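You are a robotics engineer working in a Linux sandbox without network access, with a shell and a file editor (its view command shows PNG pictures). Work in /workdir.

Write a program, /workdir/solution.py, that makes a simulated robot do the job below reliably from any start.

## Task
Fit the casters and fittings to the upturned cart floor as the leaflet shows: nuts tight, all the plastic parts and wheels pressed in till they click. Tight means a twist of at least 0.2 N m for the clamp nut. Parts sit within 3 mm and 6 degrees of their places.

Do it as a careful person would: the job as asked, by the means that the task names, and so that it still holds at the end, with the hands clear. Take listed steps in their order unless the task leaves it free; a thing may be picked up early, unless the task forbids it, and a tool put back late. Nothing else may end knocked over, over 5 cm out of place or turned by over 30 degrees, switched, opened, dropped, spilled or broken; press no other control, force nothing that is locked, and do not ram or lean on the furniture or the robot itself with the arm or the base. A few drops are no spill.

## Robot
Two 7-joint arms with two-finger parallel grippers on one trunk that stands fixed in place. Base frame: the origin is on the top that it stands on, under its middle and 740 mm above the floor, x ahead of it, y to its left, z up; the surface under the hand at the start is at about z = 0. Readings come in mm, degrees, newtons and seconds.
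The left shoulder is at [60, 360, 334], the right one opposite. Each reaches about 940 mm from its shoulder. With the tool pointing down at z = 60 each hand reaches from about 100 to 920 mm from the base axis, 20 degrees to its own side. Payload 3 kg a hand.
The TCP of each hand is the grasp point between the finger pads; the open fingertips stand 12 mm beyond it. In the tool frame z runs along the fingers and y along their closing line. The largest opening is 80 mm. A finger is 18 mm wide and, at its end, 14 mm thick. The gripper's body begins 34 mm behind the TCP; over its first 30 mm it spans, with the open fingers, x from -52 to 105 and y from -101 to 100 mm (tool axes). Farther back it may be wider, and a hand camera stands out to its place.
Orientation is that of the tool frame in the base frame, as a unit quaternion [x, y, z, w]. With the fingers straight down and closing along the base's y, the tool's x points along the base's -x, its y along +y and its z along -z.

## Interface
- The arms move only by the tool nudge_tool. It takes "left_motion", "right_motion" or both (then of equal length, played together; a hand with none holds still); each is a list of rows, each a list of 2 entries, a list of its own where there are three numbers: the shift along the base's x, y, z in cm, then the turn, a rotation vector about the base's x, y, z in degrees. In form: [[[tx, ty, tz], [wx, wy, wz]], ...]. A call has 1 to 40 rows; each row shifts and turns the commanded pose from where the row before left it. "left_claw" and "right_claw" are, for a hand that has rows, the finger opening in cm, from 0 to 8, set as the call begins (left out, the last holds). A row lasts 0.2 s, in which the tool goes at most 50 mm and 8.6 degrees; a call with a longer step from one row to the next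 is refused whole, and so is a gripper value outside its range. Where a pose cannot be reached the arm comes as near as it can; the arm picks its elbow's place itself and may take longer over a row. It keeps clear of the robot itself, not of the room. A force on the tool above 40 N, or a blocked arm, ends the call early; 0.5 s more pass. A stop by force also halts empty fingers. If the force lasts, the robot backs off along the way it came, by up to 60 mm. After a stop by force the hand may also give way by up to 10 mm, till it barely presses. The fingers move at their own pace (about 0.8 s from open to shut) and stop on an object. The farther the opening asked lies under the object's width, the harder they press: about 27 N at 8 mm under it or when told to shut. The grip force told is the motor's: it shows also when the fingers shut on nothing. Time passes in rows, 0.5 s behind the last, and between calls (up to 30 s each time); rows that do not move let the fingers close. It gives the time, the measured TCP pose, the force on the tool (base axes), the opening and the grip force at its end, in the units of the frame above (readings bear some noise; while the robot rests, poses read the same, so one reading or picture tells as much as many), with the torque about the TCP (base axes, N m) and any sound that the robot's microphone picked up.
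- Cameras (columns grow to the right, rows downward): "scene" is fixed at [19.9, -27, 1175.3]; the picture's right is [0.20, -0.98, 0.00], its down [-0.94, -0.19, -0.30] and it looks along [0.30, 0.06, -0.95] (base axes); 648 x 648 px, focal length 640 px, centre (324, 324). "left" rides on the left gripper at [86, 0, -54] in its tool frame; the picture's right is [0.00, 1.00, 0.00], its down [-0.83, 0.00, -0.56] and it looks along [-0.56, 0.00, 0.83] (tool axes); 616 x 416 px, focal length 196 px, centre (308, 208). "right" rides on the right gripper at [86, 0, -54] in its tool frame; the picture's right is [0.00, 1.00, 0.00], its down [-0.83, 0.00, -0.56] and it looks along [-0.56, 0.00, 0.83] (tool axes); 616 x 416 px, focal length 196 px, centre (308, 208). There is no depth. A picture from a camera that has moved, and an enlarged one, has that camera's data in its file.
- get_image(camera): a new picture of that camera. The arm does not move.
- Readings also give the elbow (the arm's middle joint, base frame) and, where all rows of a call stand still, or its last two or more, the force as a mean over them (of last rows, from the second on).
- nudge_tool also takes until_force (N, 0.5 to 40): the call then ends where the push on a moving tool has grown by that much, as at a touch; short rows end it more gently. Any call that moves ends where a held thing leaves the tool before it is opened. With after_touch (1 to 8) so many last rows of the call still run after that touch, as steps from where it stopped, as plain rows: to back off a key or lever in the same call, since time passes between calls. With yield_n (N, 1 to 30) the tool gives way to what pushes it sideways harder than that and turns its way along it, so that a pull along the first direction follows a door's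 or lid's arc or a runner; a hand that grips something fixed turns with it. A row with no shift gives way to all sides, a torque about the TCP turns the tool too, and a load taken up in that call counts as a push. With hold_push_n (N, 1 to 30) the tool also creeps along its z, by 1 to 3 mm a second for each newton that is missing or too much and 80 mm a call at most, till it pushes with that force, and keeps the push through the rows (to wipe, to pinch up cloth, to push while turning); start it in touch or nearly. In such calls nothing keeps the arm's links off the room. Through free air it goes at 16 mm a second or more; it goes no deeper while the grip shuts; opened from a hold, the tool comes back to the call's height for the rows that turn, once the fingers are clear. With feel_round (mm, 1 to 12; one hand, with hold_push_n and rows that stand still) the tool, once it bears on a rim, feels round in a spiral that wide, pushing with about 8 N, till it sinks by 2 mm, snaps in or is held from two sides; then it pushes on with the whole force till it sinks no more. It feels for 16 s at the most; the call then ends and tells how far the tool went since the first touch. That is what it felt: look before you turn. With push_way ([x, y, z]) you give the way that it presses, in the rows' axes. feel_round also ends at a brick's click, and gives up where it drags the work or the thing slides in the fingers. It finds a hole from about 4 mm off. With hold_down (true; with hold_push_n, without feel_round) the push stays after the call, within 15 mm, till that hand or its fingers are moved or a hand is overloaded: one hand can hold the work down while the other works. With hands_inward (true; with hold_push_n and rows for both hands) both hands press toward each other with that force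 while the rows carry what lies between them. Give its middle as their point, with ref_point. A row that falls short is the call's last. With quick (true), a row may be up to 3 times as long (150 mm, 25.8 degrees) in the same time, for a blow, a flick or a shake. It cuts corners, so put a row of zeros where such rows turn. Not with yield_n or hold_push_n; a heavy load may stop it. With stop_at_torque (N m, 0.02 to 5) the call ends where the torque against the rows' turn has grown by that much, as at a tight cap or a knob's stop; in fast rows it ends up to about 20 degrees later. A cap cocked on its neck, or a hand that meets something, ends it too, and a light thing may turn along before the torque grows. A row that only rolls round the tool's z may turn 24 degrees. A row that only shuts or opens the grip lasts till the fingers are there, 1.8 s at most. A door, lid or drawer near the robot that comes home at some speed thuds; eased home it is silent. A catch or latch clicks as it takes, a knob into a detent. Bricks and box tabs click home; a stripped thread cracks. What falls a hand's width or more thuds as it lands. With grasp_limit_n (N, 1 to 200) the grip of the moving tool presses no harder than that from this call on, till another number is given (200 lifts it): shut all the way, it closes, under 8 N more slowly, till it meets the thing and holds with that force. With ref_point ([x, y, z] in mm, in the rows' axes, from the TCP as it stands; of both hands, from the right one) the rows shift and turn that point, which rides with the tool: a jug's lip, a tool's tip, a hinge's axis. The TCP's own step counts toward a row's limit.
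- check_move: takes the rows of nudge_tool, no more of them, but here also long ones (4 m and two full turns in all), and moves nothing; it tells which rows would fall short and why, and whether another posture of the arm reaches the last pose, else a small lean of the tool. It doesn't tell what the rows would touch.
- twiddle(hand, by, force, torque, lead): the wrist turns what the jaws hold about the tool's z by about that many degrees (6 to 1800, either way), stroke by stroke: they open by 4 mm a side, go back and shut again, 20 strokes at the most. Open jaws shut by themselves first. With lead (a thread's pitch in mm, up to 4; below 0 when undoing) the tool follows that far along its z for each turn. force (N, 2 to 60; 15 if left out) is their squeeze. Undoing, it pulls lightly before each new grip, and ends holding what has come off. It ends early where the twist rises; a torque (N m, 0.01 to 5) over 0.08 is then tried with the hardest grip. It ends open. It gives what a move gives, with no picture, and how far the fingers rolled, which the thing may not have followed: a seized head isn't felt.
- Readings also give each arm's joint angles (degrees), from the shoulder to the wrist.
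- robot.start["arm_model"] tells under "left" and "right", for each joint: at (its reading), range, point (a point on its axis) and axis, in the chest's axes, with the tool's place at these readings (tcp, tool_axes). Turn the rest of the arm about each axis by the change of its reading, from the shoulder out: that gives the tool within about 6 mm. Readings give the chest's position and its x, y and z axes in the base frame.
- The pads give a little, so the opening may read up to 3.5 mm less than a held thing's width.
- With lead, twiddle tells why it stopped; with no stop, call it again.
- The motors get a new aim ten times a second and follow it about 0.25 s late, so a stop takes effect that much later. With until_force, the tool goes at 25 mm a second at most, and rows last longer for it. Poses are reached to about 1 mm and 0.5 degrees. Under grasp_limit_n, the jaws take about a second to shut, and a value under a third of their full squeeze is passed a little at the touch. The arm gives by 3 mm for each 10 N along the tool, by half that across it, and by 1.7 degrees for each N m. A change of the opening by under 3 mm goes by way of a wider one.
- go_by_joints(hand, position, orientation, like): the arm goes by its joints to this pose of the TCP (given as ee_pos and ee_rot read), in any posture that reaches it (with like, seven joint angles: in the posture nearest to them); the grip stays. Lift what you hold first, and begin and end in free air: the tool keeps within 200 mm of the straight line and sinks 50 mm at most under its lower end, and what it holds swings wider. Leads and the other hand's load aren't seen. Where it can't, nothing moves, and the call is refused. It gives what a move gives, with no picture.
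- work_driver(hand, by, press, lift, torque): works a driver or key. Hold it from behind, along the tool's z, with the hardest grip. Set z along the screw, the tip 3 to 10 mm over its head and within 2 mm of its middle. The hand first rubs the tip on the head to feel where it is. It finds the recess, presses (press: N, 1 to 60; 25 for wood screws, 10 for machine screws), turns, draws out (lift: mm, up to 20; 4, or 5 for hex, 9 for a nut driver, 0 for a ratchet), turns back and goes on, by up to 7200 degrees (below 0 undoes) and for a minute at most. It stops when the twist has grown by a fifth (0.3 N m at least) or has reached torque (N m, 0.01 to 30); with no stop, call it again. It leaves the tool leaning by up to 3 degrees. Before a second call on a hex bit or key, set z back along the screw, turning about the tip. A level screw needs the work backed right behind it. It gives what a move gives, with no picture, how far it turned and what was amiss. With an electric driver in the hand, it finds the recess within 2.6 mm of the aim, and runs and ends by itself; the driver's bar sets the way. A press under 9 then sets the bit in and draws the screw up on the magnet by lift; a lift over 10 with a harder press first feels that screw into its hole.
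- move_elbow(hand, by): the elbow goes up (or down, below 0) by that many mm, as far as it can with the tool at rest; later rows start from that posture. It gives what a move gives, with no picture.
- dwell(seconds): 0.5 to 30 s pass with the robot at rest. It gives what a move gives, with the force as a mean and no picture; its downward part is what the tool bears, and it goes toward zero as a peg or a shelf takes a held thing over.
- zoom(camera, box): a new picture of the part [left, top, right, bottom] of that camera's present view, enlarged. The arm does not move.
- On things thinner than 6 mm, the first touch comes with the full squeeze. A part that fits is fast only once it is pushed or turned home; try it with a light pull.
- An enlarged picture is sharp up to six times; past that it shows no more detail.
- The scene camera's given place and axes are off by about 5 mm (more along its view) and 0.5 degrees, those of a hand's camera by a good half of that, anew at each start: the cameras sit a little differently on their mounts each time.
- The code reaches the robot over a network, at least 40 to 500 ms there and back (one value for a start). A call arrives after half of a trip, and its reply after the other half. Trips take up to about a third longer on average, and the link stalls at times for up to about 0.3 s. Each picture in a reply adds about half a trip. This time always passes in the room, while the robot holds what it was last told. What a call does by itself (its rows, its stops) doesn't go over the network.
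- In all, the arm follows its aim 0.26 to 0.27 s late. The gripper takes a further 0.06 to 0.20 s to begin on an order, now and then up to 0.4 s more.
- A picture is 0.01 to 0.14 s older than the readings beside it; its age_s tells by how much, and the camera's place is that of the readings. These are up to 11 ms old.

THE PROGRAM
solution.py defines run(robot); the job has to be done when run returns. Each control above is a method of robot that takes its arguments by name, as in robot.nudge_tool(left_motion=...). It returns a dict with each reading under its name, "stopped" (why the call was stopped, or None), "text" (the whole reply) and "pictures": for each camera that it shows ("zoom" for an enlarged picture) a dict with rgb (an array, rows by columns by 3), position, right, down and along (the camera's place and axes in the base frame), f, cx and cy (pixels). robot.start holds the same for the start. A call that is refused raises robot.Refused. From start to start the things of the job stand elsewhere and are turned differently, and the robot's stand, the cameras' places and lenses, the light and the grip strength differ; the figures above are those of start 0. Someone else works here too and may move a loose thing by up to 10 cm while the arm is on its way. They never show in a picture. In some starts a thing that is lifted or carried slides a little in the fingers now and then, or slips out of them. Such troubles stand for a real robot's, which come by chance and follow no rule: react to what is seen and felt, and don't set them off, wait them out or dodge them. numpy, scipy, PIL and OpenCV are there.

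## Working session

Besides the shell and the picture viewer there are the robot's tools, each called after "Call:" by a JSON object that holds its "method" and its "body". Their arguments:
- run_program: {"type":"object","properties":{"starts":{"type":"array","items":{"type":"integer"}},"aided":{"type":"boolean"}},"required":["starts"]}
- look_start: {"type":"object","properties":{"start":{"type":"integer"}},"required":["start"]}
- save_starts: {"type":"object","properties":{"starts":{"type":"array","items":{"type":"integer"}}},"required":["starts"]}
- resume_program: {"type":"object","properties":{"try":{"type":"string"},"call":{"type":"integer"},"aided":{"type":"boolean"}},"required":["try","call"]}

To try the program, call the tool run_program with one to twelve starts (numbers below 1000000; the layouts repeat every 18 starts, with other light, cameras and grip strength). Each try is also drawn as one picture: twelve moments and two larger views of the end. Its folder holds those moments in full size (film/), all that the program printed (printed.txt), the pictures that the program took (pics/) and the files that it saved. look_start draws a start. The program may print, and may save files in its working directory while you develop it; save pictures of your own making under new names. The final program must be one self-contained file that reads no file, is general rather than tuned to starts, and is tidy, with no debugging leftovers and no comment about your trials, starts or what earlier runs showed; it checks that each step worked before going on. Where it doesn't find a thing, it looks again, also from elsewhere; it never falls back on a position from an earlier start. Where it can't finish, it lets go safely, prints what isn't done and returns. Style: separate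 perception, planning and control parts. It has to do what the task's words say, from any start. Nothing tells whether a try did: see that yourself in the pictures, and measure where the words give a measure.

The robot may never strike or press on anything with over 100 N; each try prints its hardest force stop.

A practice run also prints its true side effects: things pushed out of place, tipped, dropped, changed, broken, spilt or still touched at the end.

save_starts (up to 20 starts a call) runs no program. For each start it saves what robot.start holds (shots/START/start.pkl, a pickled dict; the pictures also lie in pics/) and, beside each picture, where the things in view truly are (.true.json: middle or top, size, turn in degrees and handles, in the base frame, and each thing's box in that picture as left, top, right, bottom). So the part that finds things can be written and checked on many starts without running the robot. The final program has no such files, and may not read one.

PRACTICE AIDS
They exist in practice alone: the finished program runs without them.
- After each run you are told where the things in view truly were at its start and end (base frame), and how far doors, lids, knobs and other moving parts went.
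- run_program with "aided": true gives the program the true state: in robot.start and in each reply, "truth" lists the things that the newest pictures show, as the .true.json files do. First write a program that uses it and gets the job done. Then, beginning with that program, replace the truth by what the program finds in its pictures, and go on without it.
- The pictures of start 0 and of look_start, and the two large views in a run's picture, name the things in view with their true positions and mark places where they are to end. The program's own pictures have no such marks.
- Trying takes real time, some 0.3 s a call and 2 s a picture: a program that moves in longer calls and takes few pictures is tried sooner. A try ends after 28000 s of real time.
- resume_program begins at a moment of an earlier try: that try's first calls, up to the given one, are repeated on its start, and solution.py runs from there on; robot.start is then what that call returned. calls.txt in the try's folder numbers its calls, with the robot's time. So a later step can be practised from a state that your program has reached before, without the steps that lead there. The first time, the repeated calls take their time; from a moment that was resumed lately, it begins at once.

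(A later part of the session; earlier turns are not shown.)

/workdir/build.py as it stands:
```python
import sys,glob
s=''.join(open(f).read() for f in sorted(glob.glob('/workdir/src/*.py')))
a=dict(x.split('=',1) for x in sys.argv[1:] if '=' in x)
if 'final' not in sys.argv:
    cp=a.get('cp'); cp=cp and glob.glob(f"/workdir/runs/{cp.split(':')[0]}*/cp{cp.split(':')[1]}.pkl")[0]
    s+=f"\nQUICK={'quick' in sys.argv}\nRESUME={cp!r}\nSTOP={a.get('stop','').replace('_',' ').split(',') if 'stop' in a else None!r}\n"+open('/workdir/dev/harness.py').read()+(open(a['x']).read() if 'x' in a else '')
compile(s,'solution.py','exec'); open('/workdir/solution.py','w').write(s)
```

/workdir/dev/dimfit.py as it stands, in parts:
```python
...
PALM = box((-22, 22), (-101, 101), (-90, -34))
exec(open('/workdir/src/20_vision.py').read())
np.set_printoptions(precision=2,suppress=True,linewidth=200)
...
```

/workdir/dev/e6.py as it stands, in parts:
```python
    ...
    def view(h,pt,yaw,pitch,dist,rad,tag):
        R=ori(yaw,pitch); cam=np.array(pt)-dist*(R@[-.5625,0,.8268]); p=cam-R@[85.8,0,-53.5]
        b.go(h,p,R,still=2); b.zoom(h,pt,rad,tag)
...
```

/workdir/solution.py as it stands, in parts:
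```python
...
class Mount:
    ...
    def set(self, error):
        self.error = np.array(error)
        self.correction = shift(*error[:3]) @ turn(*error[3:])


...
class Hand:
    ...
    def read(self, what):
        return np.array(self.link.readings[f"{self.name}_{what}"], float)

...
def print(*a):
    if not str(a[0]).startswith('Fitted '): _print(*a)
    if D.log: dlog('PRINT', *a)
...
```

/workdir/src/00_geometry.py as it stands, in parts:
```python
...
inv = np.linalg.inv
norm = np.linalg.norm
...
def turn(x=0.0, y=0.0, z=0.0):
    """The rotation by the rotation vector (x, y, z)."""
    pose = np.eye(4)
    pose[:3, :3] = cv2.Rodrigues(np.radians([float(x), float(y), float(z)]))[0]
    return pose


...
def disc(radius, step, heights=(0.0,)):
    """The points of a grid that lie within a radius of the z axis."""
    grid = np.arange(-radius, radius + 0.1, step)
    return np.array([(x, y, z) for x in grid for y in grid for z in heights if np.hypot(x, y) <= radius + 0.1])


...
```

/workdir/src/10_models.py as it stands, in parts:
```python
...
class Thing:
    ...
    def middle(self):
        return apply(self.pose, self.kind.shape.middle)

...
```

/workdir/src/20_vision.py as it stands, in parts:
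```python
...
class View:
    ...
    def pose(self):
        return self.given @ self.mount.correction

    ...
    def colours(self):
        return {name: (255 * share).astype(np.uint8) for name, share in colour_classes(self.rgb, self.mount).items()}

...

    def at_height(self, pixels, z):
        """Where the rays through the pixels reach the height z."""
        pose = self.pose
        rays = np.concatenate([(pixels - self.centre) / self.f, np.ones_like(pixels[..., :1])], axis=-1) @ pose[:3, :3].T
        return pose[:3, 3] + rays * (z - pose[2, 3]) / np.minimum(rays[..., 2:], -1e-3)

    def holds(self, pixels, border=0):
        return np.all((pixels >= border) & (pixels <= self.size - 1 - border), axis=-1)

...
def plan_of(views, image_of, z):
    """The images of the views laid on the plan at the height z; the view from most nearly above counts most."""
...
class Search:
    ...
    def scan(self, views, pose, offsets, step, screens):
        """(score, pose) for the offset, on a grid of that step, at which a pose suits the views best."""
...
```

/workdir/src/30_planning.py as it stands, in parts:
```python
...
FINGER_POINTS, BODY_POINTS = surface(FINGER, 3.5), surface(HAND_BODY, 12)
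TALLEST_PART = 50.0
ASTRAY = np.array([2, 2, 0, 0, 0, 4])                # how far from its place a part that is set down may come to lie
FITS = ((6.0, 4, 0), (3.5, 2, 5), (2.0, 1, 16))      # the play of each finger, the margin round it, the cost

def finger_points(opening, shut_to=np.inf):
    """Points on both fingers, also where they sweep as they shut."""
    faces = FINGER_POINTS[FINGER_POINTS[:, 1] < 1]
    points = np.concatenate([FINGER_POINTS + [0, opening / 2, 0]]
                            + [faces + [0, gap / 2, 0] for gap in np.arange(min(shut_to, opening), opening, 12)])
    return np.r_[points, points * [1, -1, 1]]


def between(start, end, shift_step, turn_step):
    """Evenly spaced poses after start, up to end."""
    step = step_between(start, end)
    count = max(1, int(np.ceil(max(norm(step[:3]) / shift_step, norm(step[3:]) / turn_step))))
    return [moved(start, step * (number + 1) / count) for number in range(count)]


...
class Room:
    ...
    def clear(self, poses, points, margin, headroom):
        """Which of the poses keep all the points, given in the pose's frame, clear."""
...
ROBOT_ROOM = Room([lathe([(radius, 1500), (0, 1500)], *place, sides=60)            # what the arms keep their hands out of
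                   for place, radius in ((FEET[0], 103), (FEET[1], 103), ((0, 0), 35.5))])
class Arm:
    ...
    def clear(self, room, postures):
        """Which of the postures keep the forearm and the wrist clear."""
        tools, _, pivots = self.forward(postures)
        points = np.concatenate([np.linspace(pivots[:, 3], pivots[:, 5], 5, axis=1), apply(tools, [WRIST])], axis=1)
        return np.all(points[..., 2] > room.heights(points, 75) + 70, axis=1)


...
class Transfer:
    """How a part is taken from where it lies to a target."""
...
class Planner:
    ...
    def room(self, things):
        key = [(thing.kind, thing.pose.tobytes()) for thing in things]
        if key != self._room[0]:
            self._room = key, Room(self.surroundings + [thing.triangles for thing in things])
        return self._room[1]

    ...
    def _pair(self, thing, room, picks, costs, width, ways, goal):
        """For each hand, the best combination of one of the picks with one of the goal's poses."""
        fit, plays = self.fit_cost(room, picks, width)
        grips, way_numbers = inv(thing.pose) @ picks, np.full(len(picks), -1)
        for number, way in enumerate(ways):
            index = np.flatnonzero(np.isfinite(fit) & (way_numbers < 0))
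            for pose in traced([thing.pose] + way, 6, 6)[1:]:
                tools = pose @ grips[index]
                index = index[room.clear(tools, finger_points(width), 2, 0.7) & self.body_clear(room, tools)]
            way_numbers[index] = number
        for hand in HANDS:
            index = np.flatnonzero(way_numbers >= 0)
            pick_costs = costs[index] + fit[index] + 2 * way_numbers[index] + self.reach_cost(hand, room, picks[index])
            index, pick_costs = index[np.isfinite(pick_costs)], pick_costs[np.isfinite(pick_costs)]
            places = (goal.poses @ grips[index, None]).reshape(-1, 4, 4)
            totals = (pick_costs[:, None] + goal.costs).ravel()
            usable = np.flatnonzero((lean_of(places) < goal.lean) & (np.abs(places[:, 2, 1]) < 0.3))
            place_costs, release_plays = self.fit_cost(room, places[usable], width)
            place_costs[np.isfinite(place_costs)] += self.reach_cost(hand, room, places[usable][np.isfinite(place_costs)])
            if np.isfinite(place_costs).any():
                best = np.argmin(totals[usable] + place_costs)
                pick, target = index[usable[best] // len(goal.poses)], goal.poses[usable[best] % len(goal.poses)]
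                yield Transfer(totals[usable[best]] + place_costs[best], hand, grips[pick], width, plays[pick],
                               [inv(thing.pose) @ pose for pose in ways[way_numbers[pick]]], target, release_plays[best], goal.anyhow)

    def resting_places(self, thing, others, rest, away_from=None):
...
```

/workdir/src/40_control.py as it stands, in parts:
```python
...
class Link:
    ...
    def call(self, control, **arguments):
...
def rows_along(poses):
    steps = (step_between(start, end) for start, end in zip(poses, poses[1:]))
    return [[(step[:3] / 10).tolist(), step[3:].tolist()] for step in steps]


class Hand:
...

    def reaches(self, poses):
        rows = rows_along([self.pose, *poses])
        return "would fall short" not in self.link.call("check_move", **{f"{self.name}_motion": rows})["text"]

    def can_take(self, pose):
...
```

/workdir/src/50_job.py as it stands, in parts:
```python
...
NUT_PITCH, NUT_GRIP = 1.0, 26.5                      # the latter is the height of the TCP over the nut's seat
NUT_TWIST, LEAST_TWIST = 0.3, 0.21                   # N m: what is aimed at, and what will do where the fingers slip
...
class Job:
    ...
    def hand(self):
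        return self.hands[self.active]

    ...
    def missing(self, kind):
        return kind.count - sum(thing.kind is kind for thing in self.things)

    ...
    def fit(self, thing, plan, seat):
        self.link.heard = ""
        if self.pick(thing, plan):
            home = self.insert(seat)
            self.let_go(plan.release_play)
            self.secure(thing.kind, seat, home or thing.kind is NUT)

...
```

Call:
{"method": "resume_program", "body": {"try": "044_start24", "call": 170}}

```text
start 24: the program ran to its end; ended at 763 s after 262 calls; force stops 0; side effects: none; picture: runs/045_start24/film.png
truly, at the start (base frame, mm): axle rail middle [375.0, 374.0, 7.0], turned -79.0 degrees; axle rail middle [536.0, 428.0, 7.0], turned -66.0 degrees; caster fork middle [265.0, 266.0, 20.0], turned -118.0 degrees; caster fork middle [170.0, 112.0, 20.0], turned -145.0 degrees; caster fork middle [387.0, 564.0, 20.0], turned -103.0 degrees; caster fork middle [189.0, 460.0, 20.0], turned 145.0 degrees; canister ring middle [454.0, -186.0, 14.0], turned -90.0 degrees; door catch middle [584.0, -360.0, 13.0], turned -140.0 degrees; door catch middle [374.0, -119.0, 13.0], turned -74.0 degrees; pivot bush middle [312.0, -445.0, 12.0], turned -116.0 degrees; clamp nut middle [118.0, 6.0, 11.0], turned 112.0 degrees; clamp nut middle [359.0, -257.0, 11.0], turned 107.0 degrees; clamp nut middle [249.0, -118.0, 11.0], turned -171.0 degrees; clamp nut middle [539.0, -221.0, 11.0], turned -76.0 degrees; small wheel middle [342.0, -195.0, 25.0], turned 127.0 degrees; small wheel middle [357.0, -368.0, 25.0], turned 64.0 degrees
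truly, at the end (base frame, mm): axle rail middle [375.0, 374.0, 7.0], turned -79.0 degrees; axle rail middle [536.0, 428.0, 7.0], turned -66.0 degrees; caster fork middle [265.0, 266.0, 20.0], turned -118.0 degrees; caster fork middle [170.0, 112.0, 20.0], turned -145.0 degrees; caster fork middle [387.0, 564.0, 20.0], turned -103.0 degrees; caster fork middle [189.0, 460.0, 20.0], turned 145.0 degrees; canister ring middle [427.0, 46.0, 23.0], turned -80.0 degrees; door catch middle [626.0, -425.0, 8.0], turned 180.0 degrees; door catch middle [309.0, 82.0, 20.0], turned -90.0 degrees; pivot bush middle [309.0, 166.0, 19.0], turned -97.0 degrees; pivot bush middle [312.0, -445.0, 12.0], turned -116.0 degrees; clamp nut middle [118.0, 6.0, 11.0], turned 112.0 degrees; clamp nut middle [249.0, -118.0, 11.0], turned -171.0 degrees; clamp nut middle [539.0, -221.0, 11.0], turned -76.0 degrees; small wheel middle [246.0, -49.0, 25.0], turned 36.0 degrees; small wheel middle [728.0, -266.0, 25.0], turned 36.0 degrees
secure door catch TROUBLE the door catch didn't click, and doesn't show in its seat
['clicked']
secure door catch felt and seen home, but no click heard
secure ring felt and seen home, but no click heard
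secure pivot bush felt and seen home, but no click heard
fitted 3 calls 432 sim 763 real 483 cpu 81 rss 366
```

```bash
cd /workdir; python build.py final; python - <<'E'
import ast,re,collections
s=open('solution.py').read(); t=ast.parse(s)
words=collections.Counter(re.findall(r'[A-Za-z_]\w*',re.sub(r'""".*?"""|#.*','',s)))
defs=set()
for n in ast.walk(t):
    if isinstance(n,(ast.FunctionDef,ast.ClassDef)): defs.add(n.name)
    if isinstance(n,ast.Name) and isinstance(n.ctx,ast.Store): defs.add(n.id)
    if isinstance(n,ast.Attribute) and isinstance(n.ctx,ast.Store): defs.add(n.attr)
    if isinstance(n,ast.alias): defs.add(n.asname or n.name)
print([d for d in defs if words[d]<2])
for f in ast.walk(t):
    if isinstance(f,ast.FunctionDef):
        st={n.id for n in ast.walk(f) if isinstance(n,ast.Name) and isinstance(n.ctx,ast.Store)}|{a.arg for a in f.args.args}
        ld={n.id for n in ast.walk(f) if isinstance(n,ast.Name) and isinstance(n.ctx,ast.Load)}
        u=st-ld-{'_','self'}
        if u: print(f.name,u)
print(len(s.splitlines()), max(map(len,s.splitlines())), sum(len(l)>132 for l in s.splitlines()))
print(re.findall(r'.*(?:open\(|pickle|truth|trial|start \d).*',s))
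E
python -m pyflakes solution.py 2>&1 | head; cp -r src src_bak_1045
```

```text
['at_height', 'run', '__post_init__']
2199 142 13
[]
python3.13: No module named pyflakes
```

```bash
cd /workdir; python - <<'E'
p='src/20_vision.py'; s=open(p).read()
a=s.index('    def at_height(self, pixels, z):'); b=s.index('    def holds(self, pixels, border=0):')
s=s[:a]+s[b:]
open(p,'w').write(s)
E
python build.py final; awk 'length>130{print FILENAME": "FNR": "$0}' src/*.py
```

```text
src/10_models.py: 200: BUSH = Kind("pivot bush", Shape(lathe([(0, 0), (3.7, 0), (4.6, 2), (4.6, 10), (8.2, 10), (9, 10.8), (9, 22.8), (8, 23.8), (0, 23.8)]),
src/10_models.py: 238:                                   hull([(x, side * y, z) for side in (-1, 1) for z in (0, 20) for x, y in ((25, 75), (-20, 97), (-150, 60))]),
src/20_vision.py: 298:                 theirs = np.max([view.colours[colour].flat[area] for colour in thing.kind.colours + thing.kind.trim], axis=0) / 255
src/20_vision.py: 427:         plans = [plan_of(self.views, self.evidence, z) for z in ((shape.middle[2], shape.middle[2] + 16) if shape.radius < 45 else (5,))]
src/20_vision.py: 450:     return [(view, mark, view.tool @ shift(y=side * view.opening / 2 + play)) for mark, side, play in zip(STRIPE_MARKS, (1, -1), plays)]
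src/20_vision.py: 473:     _, floor = max((search.scan(views, floor @ turn(z=yaw), disc(14, 1), 2, None) for yaw in range(-3, 4)), key=lambda fit: fit[0])
src/20_vision.py: 483:     support = [[edge_support(view, [shape], pose).mean() for view, shape, pose in seen if view.mount is mount] for mount in mounts]
src/30_planning.py: 28:     return np.array([poses[0]] + [pose for start, end in zip(poses, poses[1:]) for pose in between(start, end, shift_step, turn_step)])
src/30_planning.py: 110:             miss = np.c_[(poses - tools)[:, :3, 3] / 300, np.cross(tools[:, :3, :3], poses[:, :3, :3], axis=1).sum(axis=2) / 2][..., None]
src/30_planning.py: 278:         wide = room.clear(poses[cramped], finger_points(80, width), 2, 1.7) & ROBOT_ROOM.clear(poses[cramped], finger_points(80), 2, 0)
src/30_planning.py: 353:                                [inv(thing.pose) @ pose for pose in ways[way_numbers[pick]]], target, release_plays[best], goal.anyhow)
src/30_planning.py: 395:             return all(any(self.transfer(Thing(kind, moved(place, side * ASTRAY)), others, each, limit=min(limit, 45)) for each in goals)
src/30_planning.py: 476:         for margin, level, straightness in itertools.product((12, 5), (0, 70, 85, 100, 115, 135, 170, 220, 280, 350, 420), (0.7, 0.3, 0)):
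src/40_control.py: 76:         return "no clear posture" not in self.link.call("check_move", **{f"{self.name}_motion": rows_along([self.pose, pose])})["text"]
src/50_job.py: 131:             move_both(hands, [shift(min(0, 470 - hand.pose[0, 3]), 0, max(0, 290 - hand.pose[2, 3])) @ hand.pose for hand in hands])
src/50_job.py: 223:                         if not self.missing(kind) or any(other.kind is kind and norm(other.middle - thing.middle) < 12 for other in doubted):
src/50_job.py: 404:             if self.link.call("twiddle", hand=hand.name, by=720, force=25, lead=NUT_PITCH, torque=NUT_TWIST)["stopped"] or number > 2:
```

```bash
cd /workdir; python - <<'E'
def rep(p,pairs):
    s=open(p).read()
    for a,b in pairs:
        assert s.count(a)==1,(p,a); s=s.replace(a,b)
    open(p,'w').write(s)
rep('src/10_models.py',[
("(8.2, 10), (9, 10.8), (9, 22.8), (8, 23.8), (0, 23.8)]),\n                                marks=","(8.2, 10), (9, 10.8), (9, 22.8),\n                                       (8, 23.8), (0, 23.8)]), marks="),
("for z in (0, 20) for x, y in ((25, 75)","for z in (0, 20)\n                                        for x, y in ((25, 75)")])
rep('src/20_vision.py',[
("""                theirs = np.max([view.colours[colour].flat[area] for colour in thing.kind.colours + thing.kind.trim], axis=0) / 255
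""","""                theirs = np.max([view.colours[name].flat[area] for name in thing.kind.colours + thing.kind.trim], axis=0) / 255
"""),
("""        plans = [plan_of(self.views, self.evidence, z) for z in ((shape.middle[2], shape.middle[2] + 16) if shape.radius < 45 else (5,))]
""","""        levels = (shape.middle[2], shape.middle[2] + 16) if shape.radius < 45 else (5,)
        plans = [plan_of(self.views, self.evidence, z) for z in levels]
"""),
("side * view.opening / 2 + play)) for mark, side, play in","side * view.opening / 2 + play))\n            for mark, side, play in"),
("""    _, floor = max((search.scan(views, floor @ turn(z=yaw), disc(14, 1), 2, None) for yaw in range(-3, 4)), key=lambda fit: fit[0])
""","""    fits = [search.scan(views, floor @ turn(z=yaw), disc(14, 1), 2, None) for yaw in range(-3, 4)]
    floor = max(fits, key=lambda fit: fit[0])[1]
"""),
("if view.mount is mount] for mount in mounts]\n    return np.mean(support","if view.mount is mount]\n               for mount in mounts]\n    return np.mean(support")])
rep('src/30_planning.py',[
("""    return np.array([poses[0]] + [pose for start, end in zip(poses, poses[1:]) for pose in between(start, end, shift_step, turn_step)])
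""","""    legs = (between(start, end, shift_step, turn_step) for start, end in zip(poses, poses[1:]))
    return np.array([poses[0], *itertools.chain(*legs)])
"""),
("""            miss = np.c_[(poses - tools)[:, :3, 3] / 300, np.cross(tools[:, :3, :3], poses[:, :3, :3], axis=1).sum(axis=2) / 2][..., None]
""","""            twist = np.cross(tools[:, :3, :3], poses[:, :3, :3], axis=1).sum(axis=2) / 2
            miss = np.c_[(poses - tools)[:, :3, 3] / 300, twist][..., None]
"""),
("""        wide = room.clear(poses[cramped], finger_points(80, width), 2, 1.7) & ROBOT_ROOM.clear(poses[cramped], finger_points(80), 2, 0)
""","""        wide = (room.clear(poses[cramped], finger_points(80, width), 2, 1.7)
                & ROBOT_ROOM.clear(poses[cramped], finger_points(80), 2, 0))
"""),
("""                yield Transfer(totals[usable[best]] + place_costs[best], hand, grips[pick], width, plays[pick],
                               [inv(thing.pose) @ pose for pose in ways[way_numbers[pick]]], target, release_plays[best], goal.anyhow)
""","""                way_out = [inv(thing.pose) @ pose for pose in ways[way_numbers[pick]]]
                yield Transfer(totals[usable[best]] + place_costs[best], hand, grips[pick], width, plays[pick], way_out,
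                               target, release_plays[best], goal.anyhow)
"""),
("""limit=min(limit, 45)) for each in goals)
                       for side in (1, -1))""","""limit=min(limit, 45))
                           for each in goals) for side in (1, -1))"""),
("""        for margin, level, straightness in itertools.product((12, 5), (0, 70, 85, 100, 115, 135, 170, 220, 280, 350, 420), (0.7, 0.3, 0)):
""","""        for margin, level, straightness in itertools.product((12, 5), TRAVEL_LEVELS, (0.7, 0.3, 0)):
"""),
("TALLEST_PART = 50.0\n","TALLEST_PART = 50.0\nTRAVEL_LEVELS = (0, 70, 85, 100, 115, 135, 170, 220, 280, 350, 420)\n")])
rep('src/40_control.py',[
("""    def reaches(self, poses):
        rows = rows_along([self.pose, *poses])
        return "would fall short" not in self.link.call("check_move", **{f"{self.name}_motion": rows})["text"]
""","""    def check(self, poses):
        return self.link.call("check_move", **{f"{self.name}_motion": rows_along([self.pose, *poses])})["text"]

    def reaches(self, poses):
        return "would fall short" not in self.check(poses)
"""),
("""        return "no clear posture" not in self.link.call("check_move", **{f"{self.name}_motion": rows_along([self.pose, pose])})["text"]
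""","""        return "no clear posture" not in self.check([pose])
""")])
rep('src/50_job.py',[
("max(0, 290 - hand.pose[2, 3])) @ hand.pose for hand in hands])","max(0, 290 - hand.pose[2, 3])) @ hand.pose\n                              for hand in hands])"),
("""                        if not self.missing(kind) or any(other.kind is kind and norm(other.middle - thing.middle) < 12 for other in doubted):
""","""                        tried = any(other.kind is kind and norm(other.middle - thing.middle) < 12 for other in doubted)
                        if tried or not self.missing(kind):
"""),
("""            if self.link.call("twiddle", hand=hand.name, by=720, force=25, lead=NUT_PITCH, torque=NUT_TWIST)["stopped"] or number > 2:
""","""            stopped = self.link.call("twiddle", hand=hand.name, by=720, force=25, lead=NUT_PITCH, torque=NUT_TWIST)["stopped"]
            if stopped or number > 2:
""")])
E
python build.py final; python -c "import solution"; rm -rf __pycache__ src_bak_1045; cp -r src src_bak_1045
```

```text
(no output)
```

Call:
{"method": "run_program", "body": {"starts": [37,38,39,40,41,42]}}

```text
start 37: the program ran to its end; ended at 2296 s after 827 calls; force stops 1, the hardest at 40 N; side effects: none; picture: runs/046_start37/film.png
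truly, at the start (base frame, mm): axle rail middle [421.0, 393.0, 7.0], turned -79.0 degrees; axle rail middle [522.0, 443.0, 7.0], turned 95.0 degrees; caster fork middle [203.0, 244.0, 20.0], turned 3.0 degrees; caster fork middle [206.0, 99.0, 20.0], turned 73.0 degrees; caster fork middle [291.0, 435.0, 20.0], turned 175.0 degrees; caster fork middle [262.0, 574.0, 20.0], turned 21.0 degrees; canister ring middle [493.0, -142.0, 14.0], turned -93.0 degrees; door catch middle [657.0, -186.0, 13.0], turned 144.0 degrees; door catch middle [572.0, -348.0, 13.0], turned 162.0 degrees; pivot bush middle [503.0, -365.0, 12.0], turned 35.0 degrees; pivot bush middle [168.0, -347.0, 12.0], turned -2.0 degrees; clamp nut middle [210.0, -197.0, 11.0], turned 47.0 degrees; clamp nut middle [288.0, -101.0, 11.0], turned 165.0 degrees; clamp nut middle [479.0, -435.0, 11.0], turned 98.0 degrees; clamp nut middle [126.0, 22.0, 11.0], turned -119.0 degrees; small wheel middle [274.0, -395.0, 25.0], turned -145.0 degrees
truly, at the end (base frame, mm): axle rail middle [502.0, 97.0, 24.0], turned -90.0 degrees; axle rail middle [352.0, 95.0, 24.0], turned 90.0 degrees; caster fork middle [353.0, 11.0, 39.0], turned 180.0 degrees; caster fork middle [502.0, 181.0, 39.0], turned 1.0 degrees; caster fork middle [352.0, 183.0, 39.0], turned 0.0 degrees; caster fork middle [503.0, 10.0, 39.0], turned -180.0 degrees; canister ring middle [427.0, 96.0, 23.0], turned -108.0 degrees; door catch middle [309.0, 60.0, 20.0], turned -90.0 degrees; door catch middle [309.0, 132.0, 20.0], turned 90.0 degrees; pivot bush middle [309.0, 216.0, 19.0], turned 7.0 degrees; pivot bush middle [309.0, -24.0, 19.0], turned -123.0 degrees; clamp nut middle [352.0, 41.0, 33.0], turned 5.0 degrees; clamp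 nut middle [502.0, 151.0, 33.0], turned 176.0 degrees; clamp nut middle [502.0, 41.0, 33.0], turned -85.0 degrees; clamp nut middle [352.0, 151.0, 33.0], turned 75.0 degrees; small wheel middle [352.0, 207.0, 51.0], turned 0.0 degrees
Fitted 1 x ring: clicked.
Fitted 2 x door catch: clicked, clicked.
Fitted 2 x pivot bush: clicked, clicked.
Fitted 2 x axle rail: felt home, felt home.
Fitted 4 x caster fork: felt home, felt home, felt home, felt home.
Fitted 4 x clamp nut: tight at 0.33 N m, tight at 0.35 N m, tight at 0.41 N m, tight at 0.36 N m.
Fitted 4 x wheel: clicked, clicked, clicked, clicked.
All parts are fitted.

start 38: the program ran to its end; ended at 1782 s after 705 calls; force stops 1, the hardest at 40 N; side effects: none; picture: runs/046_start38/film.png
truly, at the start (base frame, mm): axle rail middle [391.0, 520.0, 7.0], turned -90.0 degrees; axle rail middle [547.0, 497.0, 7.0], turned -109.0 degrees; caster fork middle [195.0, 193.0, 20.0], turned -102.0 degrees; caster fork middle [311.0, 266.0, 20.0], turned -75.0 degrees; caster fork middle [435.0, 293.0, 20.0], turned -44.0 degrees; caster fork middle [240.0, 428.0, 20.0], turned 106.0 degrees; canister ring middle [483.0, -98.0, 14.0], turned -91.0 degrees; door catch middle [370.0, -125.0, 13.0], turned -8.0 degrees; door catch middle [279.0, -424.0, 13.0], turned 81.0 degrees; pivot bush middle [453.0, -183.0, 12.0], turned 11.0 degrees; pivot bush middle [338.0, -404.0, 12.0], turned -143.0 degrees; clamp nut middle [158.0, -5.0, 11.0], turned 60.0 degrees; clamp nut middle [221.0, 131.0, 11.0], turned -58.0 degrees; clamp nut middle [359.0, -294.0, 11.0], turned 88.0 degrees; clamp nut middle [567.0, -212.0, 11.0], turned -2.0 degrees; small wheel middle [141.0, -150.0, 25.0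], turned 10.0 degrees
truly, at the end (base frame, mm): axle rail middle [502.0, 96.0, 24.0], turned -90.0 degrees; axle rail middle [352.0, 96.0, 24.0], turned 90.0 degrees; caster fork middle [352.0, 181.0, 39.0], turned 0.0 degrees; caster fork middle [502.0, 9.0, 39.0], turned 179.0 degrees; caster fork middle [502.0, 181.0, 39.0], turned 0.0 degrees; caster fork middle [352.0, 11.0, 39.0], turned -180.0 degrees; canister ring middle [427.0, 96.0, 23.0], turned -31.0 degrees; door catch middle [309.0, 132.0, 20.0], turned -90.0 degrees; door catch middle [309.0, 60.0, 20.0], turned 90.0 degrees; pivot bush middle [309.0, 216.0, 19.0], turned -50.0 degrees; pivot bush middle [309.0, -24.0, 19.0], turned -83.0 degrees; clamp nut middle [352.0, 151.0, 33.0], turned 21.0 degrees; clamp nut middle [352.0, 41.0, 33.0], turned 4.0 degrees; clamp nut middle [502.0, 41.0, 33.0], turned -175.0 degrees; clamp nut middle [502.0, 151.0, 33.0], turned 109.0 degrees; small wheel middle [352.0, 205.0, 51.0], turned 0.0 degrees
Fitted 1 x ring: clicked.
Fitted 2 x door catch: clicked, clicked.
Fitted 2 x pivot bush: clicked, clicked.
Fitted 2 x axle rail: felt home, felt home.
Fitted 4 x caster fork: felt home, felt home, felt home, felt home.
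Fitted 4 x clamp nut: tight at 0.45 N m, tight at 0.36 N m, tight at 0.48 N m, tight at 0.32 N m.
Fitted 4 x wheel: clicked, clicked, clicked, clicked.
All parts are fitted.

start 39: the program ran to its end; ended at 2541 s after 1127 calls; force stops 0; side effects: none; picture: runs/046_start39/film.png
truly, at the start (base frame, mm): axle rail middle [400.0, 418.0, 7.0], turned -91.0 degrees; axle rail middle [272.0, 623.0, 7.0], turned -168.0 degrees; caster fork middle [182.0, 366.0, 20.0], turned 168.0 degrees; caster fork middle [231.0, 241.0, 20.0], turned -65.0 degrees; caster fork middle [256.0, 367.0, 20.0], turned -20.0 degrees; caster fork middle [521.0, 453.0, 20.0], turned 57.0 degrees; canister ring middle [433.0, -113.0, 14.0], turned -68.0 degrees; door catch middle [571.0, -198.0, 13.0], turned 2.0 degrees; door catch middle [656.0, -196.0, 13.0], turned -114.0 degrees; pivot bush middle [510.0, -254.0, 20.0], turned 78.0 degrees; pivot bush middle [189.0, -209.0, 9.0], turned 58.0 degrees; clamp nut middle [72.0, -63.0, 11.0], turned -176.0 degrees; clamp nut middle [219.0, 22.0, 11.0], turned 180.0 degrees; clamp nut middle [197.0, -150.0, 11.0], turned -11.0 degrees; clamp nut middle [313.0, -355.0, 11.0], turned 109.0 degrees; small wheel middle [241.0, 107.0, 25.0], turned -39.0 degrees
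truly, at the end (base frame, mm): axle rail middle [352.0, 96.0, 24.0], turned 90.0 degrees; axle rail middle [502.0, 97.0, 24.0], turned 90.0 degrees; caster fork middle [352.0, 10.0, 39.0], turned -180.0 degrees; caster fork middle [502.0, 10.0, 39.0], turned -180.0 degrees; caster fork middle [353.0, 181.0, 39.0], turned 0.0 degrees; caster fork middle [502.0, 181.0, 39.0], turned 0.0 degrees; canister ring middle [427.0, 96.0, 23.0], turned -82.0 degrees; door catch middle [309.0, 132.0, 20.0], turned -90.0 degrees; door catch middle [309.0, 60.0, 20.0], turned -90.0 degrees; pivot bush middle [309.0, 216.0, 19.0], turned 33.0 degrees; pivot bush middle [309.0, -24.0, 19.0], turned 75.0 degrees; clamp nut middle [352.0, 41.0, 33.0], turned 161.0 degrees; clamp nut middle [502.0, 151.0, 33.0], turned -104.0 degrees; clamp nut middle [502.0, 41.0, 33.0], turned 46.0 degrees; clamp nut middle [352.0, 151.0, 33.0], turned 26.0 degrees; small wheel middle [353.0, 205.0, 51.0], turned 0.0 degrees
Fitted 1 x ring: clicked.
Fitted 2 x door catch: clicked, clicked.
Fitted 2 x pivot bush: clicked, clicked.
Fitted 2 x axle rail: felt home, felt home.
Trying again: the left hand didn't get there: stopped in row 8 (left hand): the held thing left the tool.
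Trying again: the right hand finds no way.
Trying again: the right hand finds no way.
Fitted 4 x caster fork: felt home, felt home, felt home, felt home.
Fitted 4 x clamp nut: tight at 0.32 N m, tight at 0.38 N m, tight at 0.42 N m, tight at 0.38 N m.
Fitted 4 x wheel: clicked, clicked, clicked, clicked.
All parts are fitted.

start 40: the program ran to its end; ended at 1940 s after 821 calls; force stops 0; side effects: none; picture: runs/046_start40/film.png
truly, at the start (base frame, mm): axle rail middle [387.0, 274.0, 7.0], turned 89.0 degrees; axle rail middle [479.0, 232.0, 7.0], turned -99.0 degrees; caster fork middle [195.0, -116.0, 20.0], turned 179.0 degrees; caster fork middle [218.0, 43.0, 20.0], turned 134.0 degrees; caster fork middle [269.0, 357.0, 20.0], turned -132.0 degrees; caster fork middle [173.0, 183.0, 20.0], turned -164.0 degrees; canister ring middle [419.0, -304.0, 14.0], turned -167.0 degrees; door catch middle [351.0, -394.0, 13.0], turned -169.0 degrees; pivot bush middle [189.0, -367.0, 12.0], turned 5.0 degrees; pivot bush middle [514.0, -286.0, 12.0], turned 3.0 degrees; clamp nut middle [437.0, -125.0, 11.0], turned -156.0 degrees; clamp nut middle [375.0, -612.0, 11.0], turned 6.0 degrees; clamp nut middle [202.0, -272.0, 11.0], turned -24.0 degrees; clamp nut middle [146.0, -260.0, 11.0], turned 96.0 degrees; small wheel middle [222.0, -204.0, 25.0], turned -61.0 degrees; small wheel middle [336.0, -474.0, 25.0], turned 142.0 degrees
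truly, at the end (base frame, mm): axle rail middle [352.0, -105.0, 24.0], turned -90.0 degrees; axle rail middle [503.0, -105.0, 24.0], turned 90.0 degrees; caster fork middle [502.0, -190.0, 39.0], turned 180.0 degrees; caster fork middle [503.0, -19.0, 39.0], turned 0.0 degrees; caster fork middle [351.0, -18.0, 39.0], turned 0.0 degrees; caster fork middle [352.0, -190.0, 39.0], turned 180.0 degrees; canister ring middle [427.0, -104.0, 23.0], turned -166.0 degrees; door catch middle [309.0, -140.0, 20.0], turned 90.0 degrees; door catch middle [309.0, -68.0, 20.0], turned 90.0 degrees; pivot bush middle [309.0, -224.0, 19.0], turned 36.0 degrees; pivot bush middle [309.0, 16.0, 19.0], turned -103.0 degrees; clamp nut middle [502.0, -49.0, 33.0], turned 68.0 degrees; clamp nut middle [502.0, -159.0, 33.0], turned 107.0 degrees; clamp nut middle [352.0, -49.0, 33.0], turned -102.0 degrees; clamp nut middle [352.0, -159.0, 33.0], turned 27.0 degrees; small wheel middle [351.0, 6.0, 51.0], turned 180.0 degrees
Fitted 1 x ring: clicked.
Fitted 2 x door catch: clicked, clicked.
Fitted 2 x pivot bush: clicked, clicked.
Fitted 2 x axle rail: felt home, felt home.
Fitted 4 x caster fork: felt home, felt home, felt home, felt home.
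Fitted 4 x clamp nut: tight at 0.45 N m, tight at 0.35 N m, tight at 0.44 N m, tight at 0.40 N m.
Fitted 4 x wheel: clicked, clicked, clicked, clicked.
All parts are fitted.

start 41: the program ran to its end; ended at 2327 s after 947 calls; force stops 0; side effects: none; picture: runs/046_start41/film.png
truly, at the start (base frame, mm): axle rail middle [399.0, 354.0, 7.0], turned -92.0 degrees; axle rail middle [461.0, 358.0, 7.0], turned -90.0 degrees; caster fork middle [304.0, 218.0, 20.0], turned -38.0 degrees; caster fork middle [268.0, 346.0, 20.0], turned -164.0 degrees; caster fork middle [567.0, 372.0, 20.0], turned 49.0 degrees; caster fork middle [305.0, 462.0, 20.0], turned -99.0 degrees; canister ring middle [462.0, -171.0, 14.0], turned -36.0 degrees; door catch middle [245.0, -350.0, 13.0], turned -83.0 degrees; door catch middle [363.0, -467.0, 13.0], turned 53.0 degrees; pivot bush middle [400.0, -411.0, 12.0], turned 102.0 degrees; pivot bush middle [328.0, -109.0, 12.0], turned -24.0 degrees; clamp nut middle [164.0, 71.0, 11.0], turned 126.0 degrees; clamp nut middle [455.0, -448.0, 11.0], turned -113.0 degrees; clamp nut middle [152.0, -432.0, 11.0], turned 146.0 degrees; clamp nut middle [177.0, -129.0, 11.0], turned -46.0 degrees; small wheel middle [240.0, 36.0, 25.0], turned 8.0 degrees
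truly, at the end (base frame, mm): axle rail middle [352.0, 46.0, 24.0], turned -90.0 degrees; axle rail middle [502.0, 45.0, 24.0], turned -90.0 degrees; caster fork middle [352.0, 131.0, 39.0], turned 0.0 degrees; caster fork middle [352.0, -40.0, 39.0], turned -180.0 degrees; caster fork middle [502.0, 131.0, 39.0], turned 0.0 degrees; caster fork middle [503.0, -39.0, 39.0], turned 180.0 degrees; canister ring middle [427.0, 46.0, 23.0], turned -20.0 degrees; door catch middle [309.0, 10.0, 20.0], turned -90.0 degrees; door catch middle [309.0, 82.0, 20.0], turned 90.0 degrees; pivot bush middle [309.0, -74.0, 19.0], turned 159.0 degrees; pivot bush middle [309.0, 166.0, 19.0], turned -142.0 degrees; clamp nut middle [502.0, -9.0, 33.0], turned 42.0 degrees; clamp nut middle [502.0, 101.0, 33.0], turned 64.0 degrees; clamp nut middle [352.0, -9.0, 33.0], turned 156.0 degrees; clamp nut middle [352.0, 101.0, 33.0], turned 161.0 degrees; small wheel middle [502.0, 155.0, 51.0], turned 0.0 degrees
Fitted 1 x ring: clicked.
Fitted 2 x door catch: clicked, clicked.
Fitted 2 x pivot bush: clicked, clicked.
Fitted 2 x axle rail: felt home, felt home.
Trying again: the caster fork is not where it was.
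Fitted 4 x caster fork: felt home, felt home, felt home, felt home.
Fitted 4 x clamp nut: tight at 0.30 N m, tight at 0.31 N m, tight at 0.38 N m, tight at 0.33 N m.
Trying again: the right hand didn't get there: stopped in row 8 (right hand): the held thing left the tool.
Fitted 4 x wheel: clicked, clicked, clicked, clicked.
All parts are fitted.

start 42: the program ran to its end; ended at 1971 s after 885 calls; force stops 0; side effects: none; picture: runs/046_start42/film.png
truly, at the start (base frame, mm): axle rail middle [375.0, 374.0, 7.0], turned -79.0 degrees; axle rail middle [536.0, 428.0, 7.0], turned -66.0 degrees; caster fork middle [265.0, 266.0, 20.0], turned -118.0 degrees; caster fork middle [170.0, 112.0, 20.0], turned -145.0 degrees; caster fork middle [387.0, 564.0, 20.0], turned -103.0 degrees; caster fork middle [189.0, 460.0, 20.0], turned 145.0 degrees; canister ring middle [454.0, -186.0, 14.0], turned -90.0 degrees; door catch middle [584.0, -360.0, 13.0], turned -140.0 degrees; door catch middle [374.0, -119.0, 13.0], turned -74.0 degrees; clamp nut middle [118.0, 6.0, 11.0], turned 112.0 degrees; clamp nut middle [359.0, -257.0, 11.0], turned 107.0 degrees; clamp nut middle [249.0, -118.0, 11.0], turned -171.0 degrees; clamp nut middle [539.0, -221.0, 11.0], turned -76.0 degrees; small wheel middle [342.0, -195.0, 25.0], turned 127.0 degrees; small wheel middle [357.0, -368.0, 25.0], turned 64.0 degrees; small wheel middle [246.0, -49.0, 25.0], turned 36.0 degrees
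truly, at the end (base frame, mm): axle rail middle [352.0, 46.0, 24.0], turned -90.0 degrees; axle rail middle [502.0, 46.0, 24.0], turned -90.0 degrees; caster fork middle [352.0, 132.0, 39.0], turned 0.0 degrees; caster fork middle [503.0, -39.0, 39.0], turned -180.0 degrees; caster fork middle [501.0, 132.0, 39.0], turned 0.0 degrees; caster fork middle [351.0, -39.0, 39.0], turned 180.0 degrees; canister ring middle [427.0, 46.0, 23.0], turned -123.0 degrees; door catch middle [309.0, 82.0, 20.0], turned -90.0 degrees; door catch middle [309.0, 10.0, 20.0], turned 90.0 degrees; pivot bush middle [309.0, 166.0, 19.0], turned -96.0 degrees; pivot bush middle [309.0, -74.0, 19.0], turned -42.0 degrees; clamp nut middle [352.0, -9.0, 33.0], turned -7.0 degrees; clamp nut middle [502.0, -9.0, 33.0], turned -157.0 degrees; clamp nut middle [352.0, 101.0, 33.0], turned 37.0 degrees; clamp nut middle [502.0, 101.0, 33.0], turned 91.0 degrees; small wheel middle [352.0, 156.0, 51.0], turned 180.0 degrees
Fitted 1 x ring: clicked.
Fitted 2 x door catch: clicked, clicked.
Fitted 2 x pivot bush: clicked, clicked.
Fitted 2 x axle rail: felt home, felt home.
Fitted 4 x caster fork: felt home, felt home, felt home, felt home.
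Fitted 4 x clamp nut: tight at 0.42 N m, tight at 0.43 N m, tight at 0.44 N m, tight at 0.34 N m.
Trying again: the wheel is not where it was.
Fitted 4 x wheel: clicked, clicked, clicked, clicked.
All parts are fitted.
```

```bash
cd /workdir; ls runs | tail -8; ls runs/046_start37 runs/046_start37/film; ls runs/046_start37/pics | tail -4; for s in 37 38; do grep -n -i "force\b\|stopped" runs/046_start$s/calls.txt | grep -v until_force | head -5; done; head -c 900 runs/046_start37/calls.txt
```

```text
044_start27
045_start24
046_start37
046_start38
046_start39
046_start40
046_start41
046_start42
runs/046_start37:
calls.txt
film
film.png
pics
printed.txt
solution.py

runs/046_start37/film:
00_0s.png
01_60s.png
02_123s.png
03_203s.png
04_286s.png
05_497s.png
06_683s.png
07_1001s.png
08_1222s.png
09_1591s.png
10_1895s.png
11_2296s.png
883_zoom.json
883_zoom.png
887_zoom.json
887_zoom.png
1 1.6 s nudge_tool
2 3.7 s nudge_tool
3 4.0 s get_image
4 4.6 s get_image
5 7.0 s nudge_tool
6 7.4 s get_image
7 7.9 s get_image
8 11.0 s nudge_tool
9 11.3 s get_image
10 11.9 s get_image
11 14.3 s nudge_tool
12 14.7 s get_image
13 15.2 s get_image
14 29.0 s check_move
15 34.7 s nudge_tool
16 35.1 s check_move
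17 40.8 s nudge_tool
18 42.1 s nudge_tool
19 42.4 s zoom
20 43.0 s check_move
21 46.3 s nudge_tool
22 47.6 s nudge_tool
23 48.0 s zoom
24 48.5 s check_move
25 54.2 s nudge_tool
26 55.5 s nudge_tool
27 55.9 s zoom
28 56.5 s check_move
29 58.7 s nudge_tool
30 59.9 s nudge_tool
31 60.3 s zoom
32 60.9 s check_move
33 66.6 s nudge_tool
34 67.0 s check_move
35 72.9 s nudge_tool
36 74.2 s nudge_tool
37 74.6 s zoom
38 75.3 s check_move
39 77.8 s nudge_tool
40 79.1 s nudge_tool
41 79.4 s zoom
42 80.0 s check_move
43 85.7 s nudge_tool
44 87.0 s nudge_tool
45 87.4 s zoom
46 88.0 s check_move
```

```bash
cd /workdir; cat > dev/last.py <<'E'
import sys,glob,cv2,numpy as np
ims=[]
for d in sorted(glob.glob(f'/workdir/runs/{sys.argv[1]}*')):
    f=sorted(glob.glob(d+'/pics/*_zoom.png'),key=lambda f:int(f.split('/')[-1].split('_')[0]))[-1]
    im=cv2.imread(f); cv2.putText(im,d.split('/')[-1],(5,22),0,0.7,(0,255,255),2); ims.append(cv2.resize(im,(616,416)))
while len(ims)%3: ims.append(ims[0]*0)
cv2.imwrite('/workdir/view/a.png',np.vstack([np.hstack(ims[i:i+3]) for i in range(0,len(ims),3)]))
E
python dev/last.py 046
```

```text
(no output)
```

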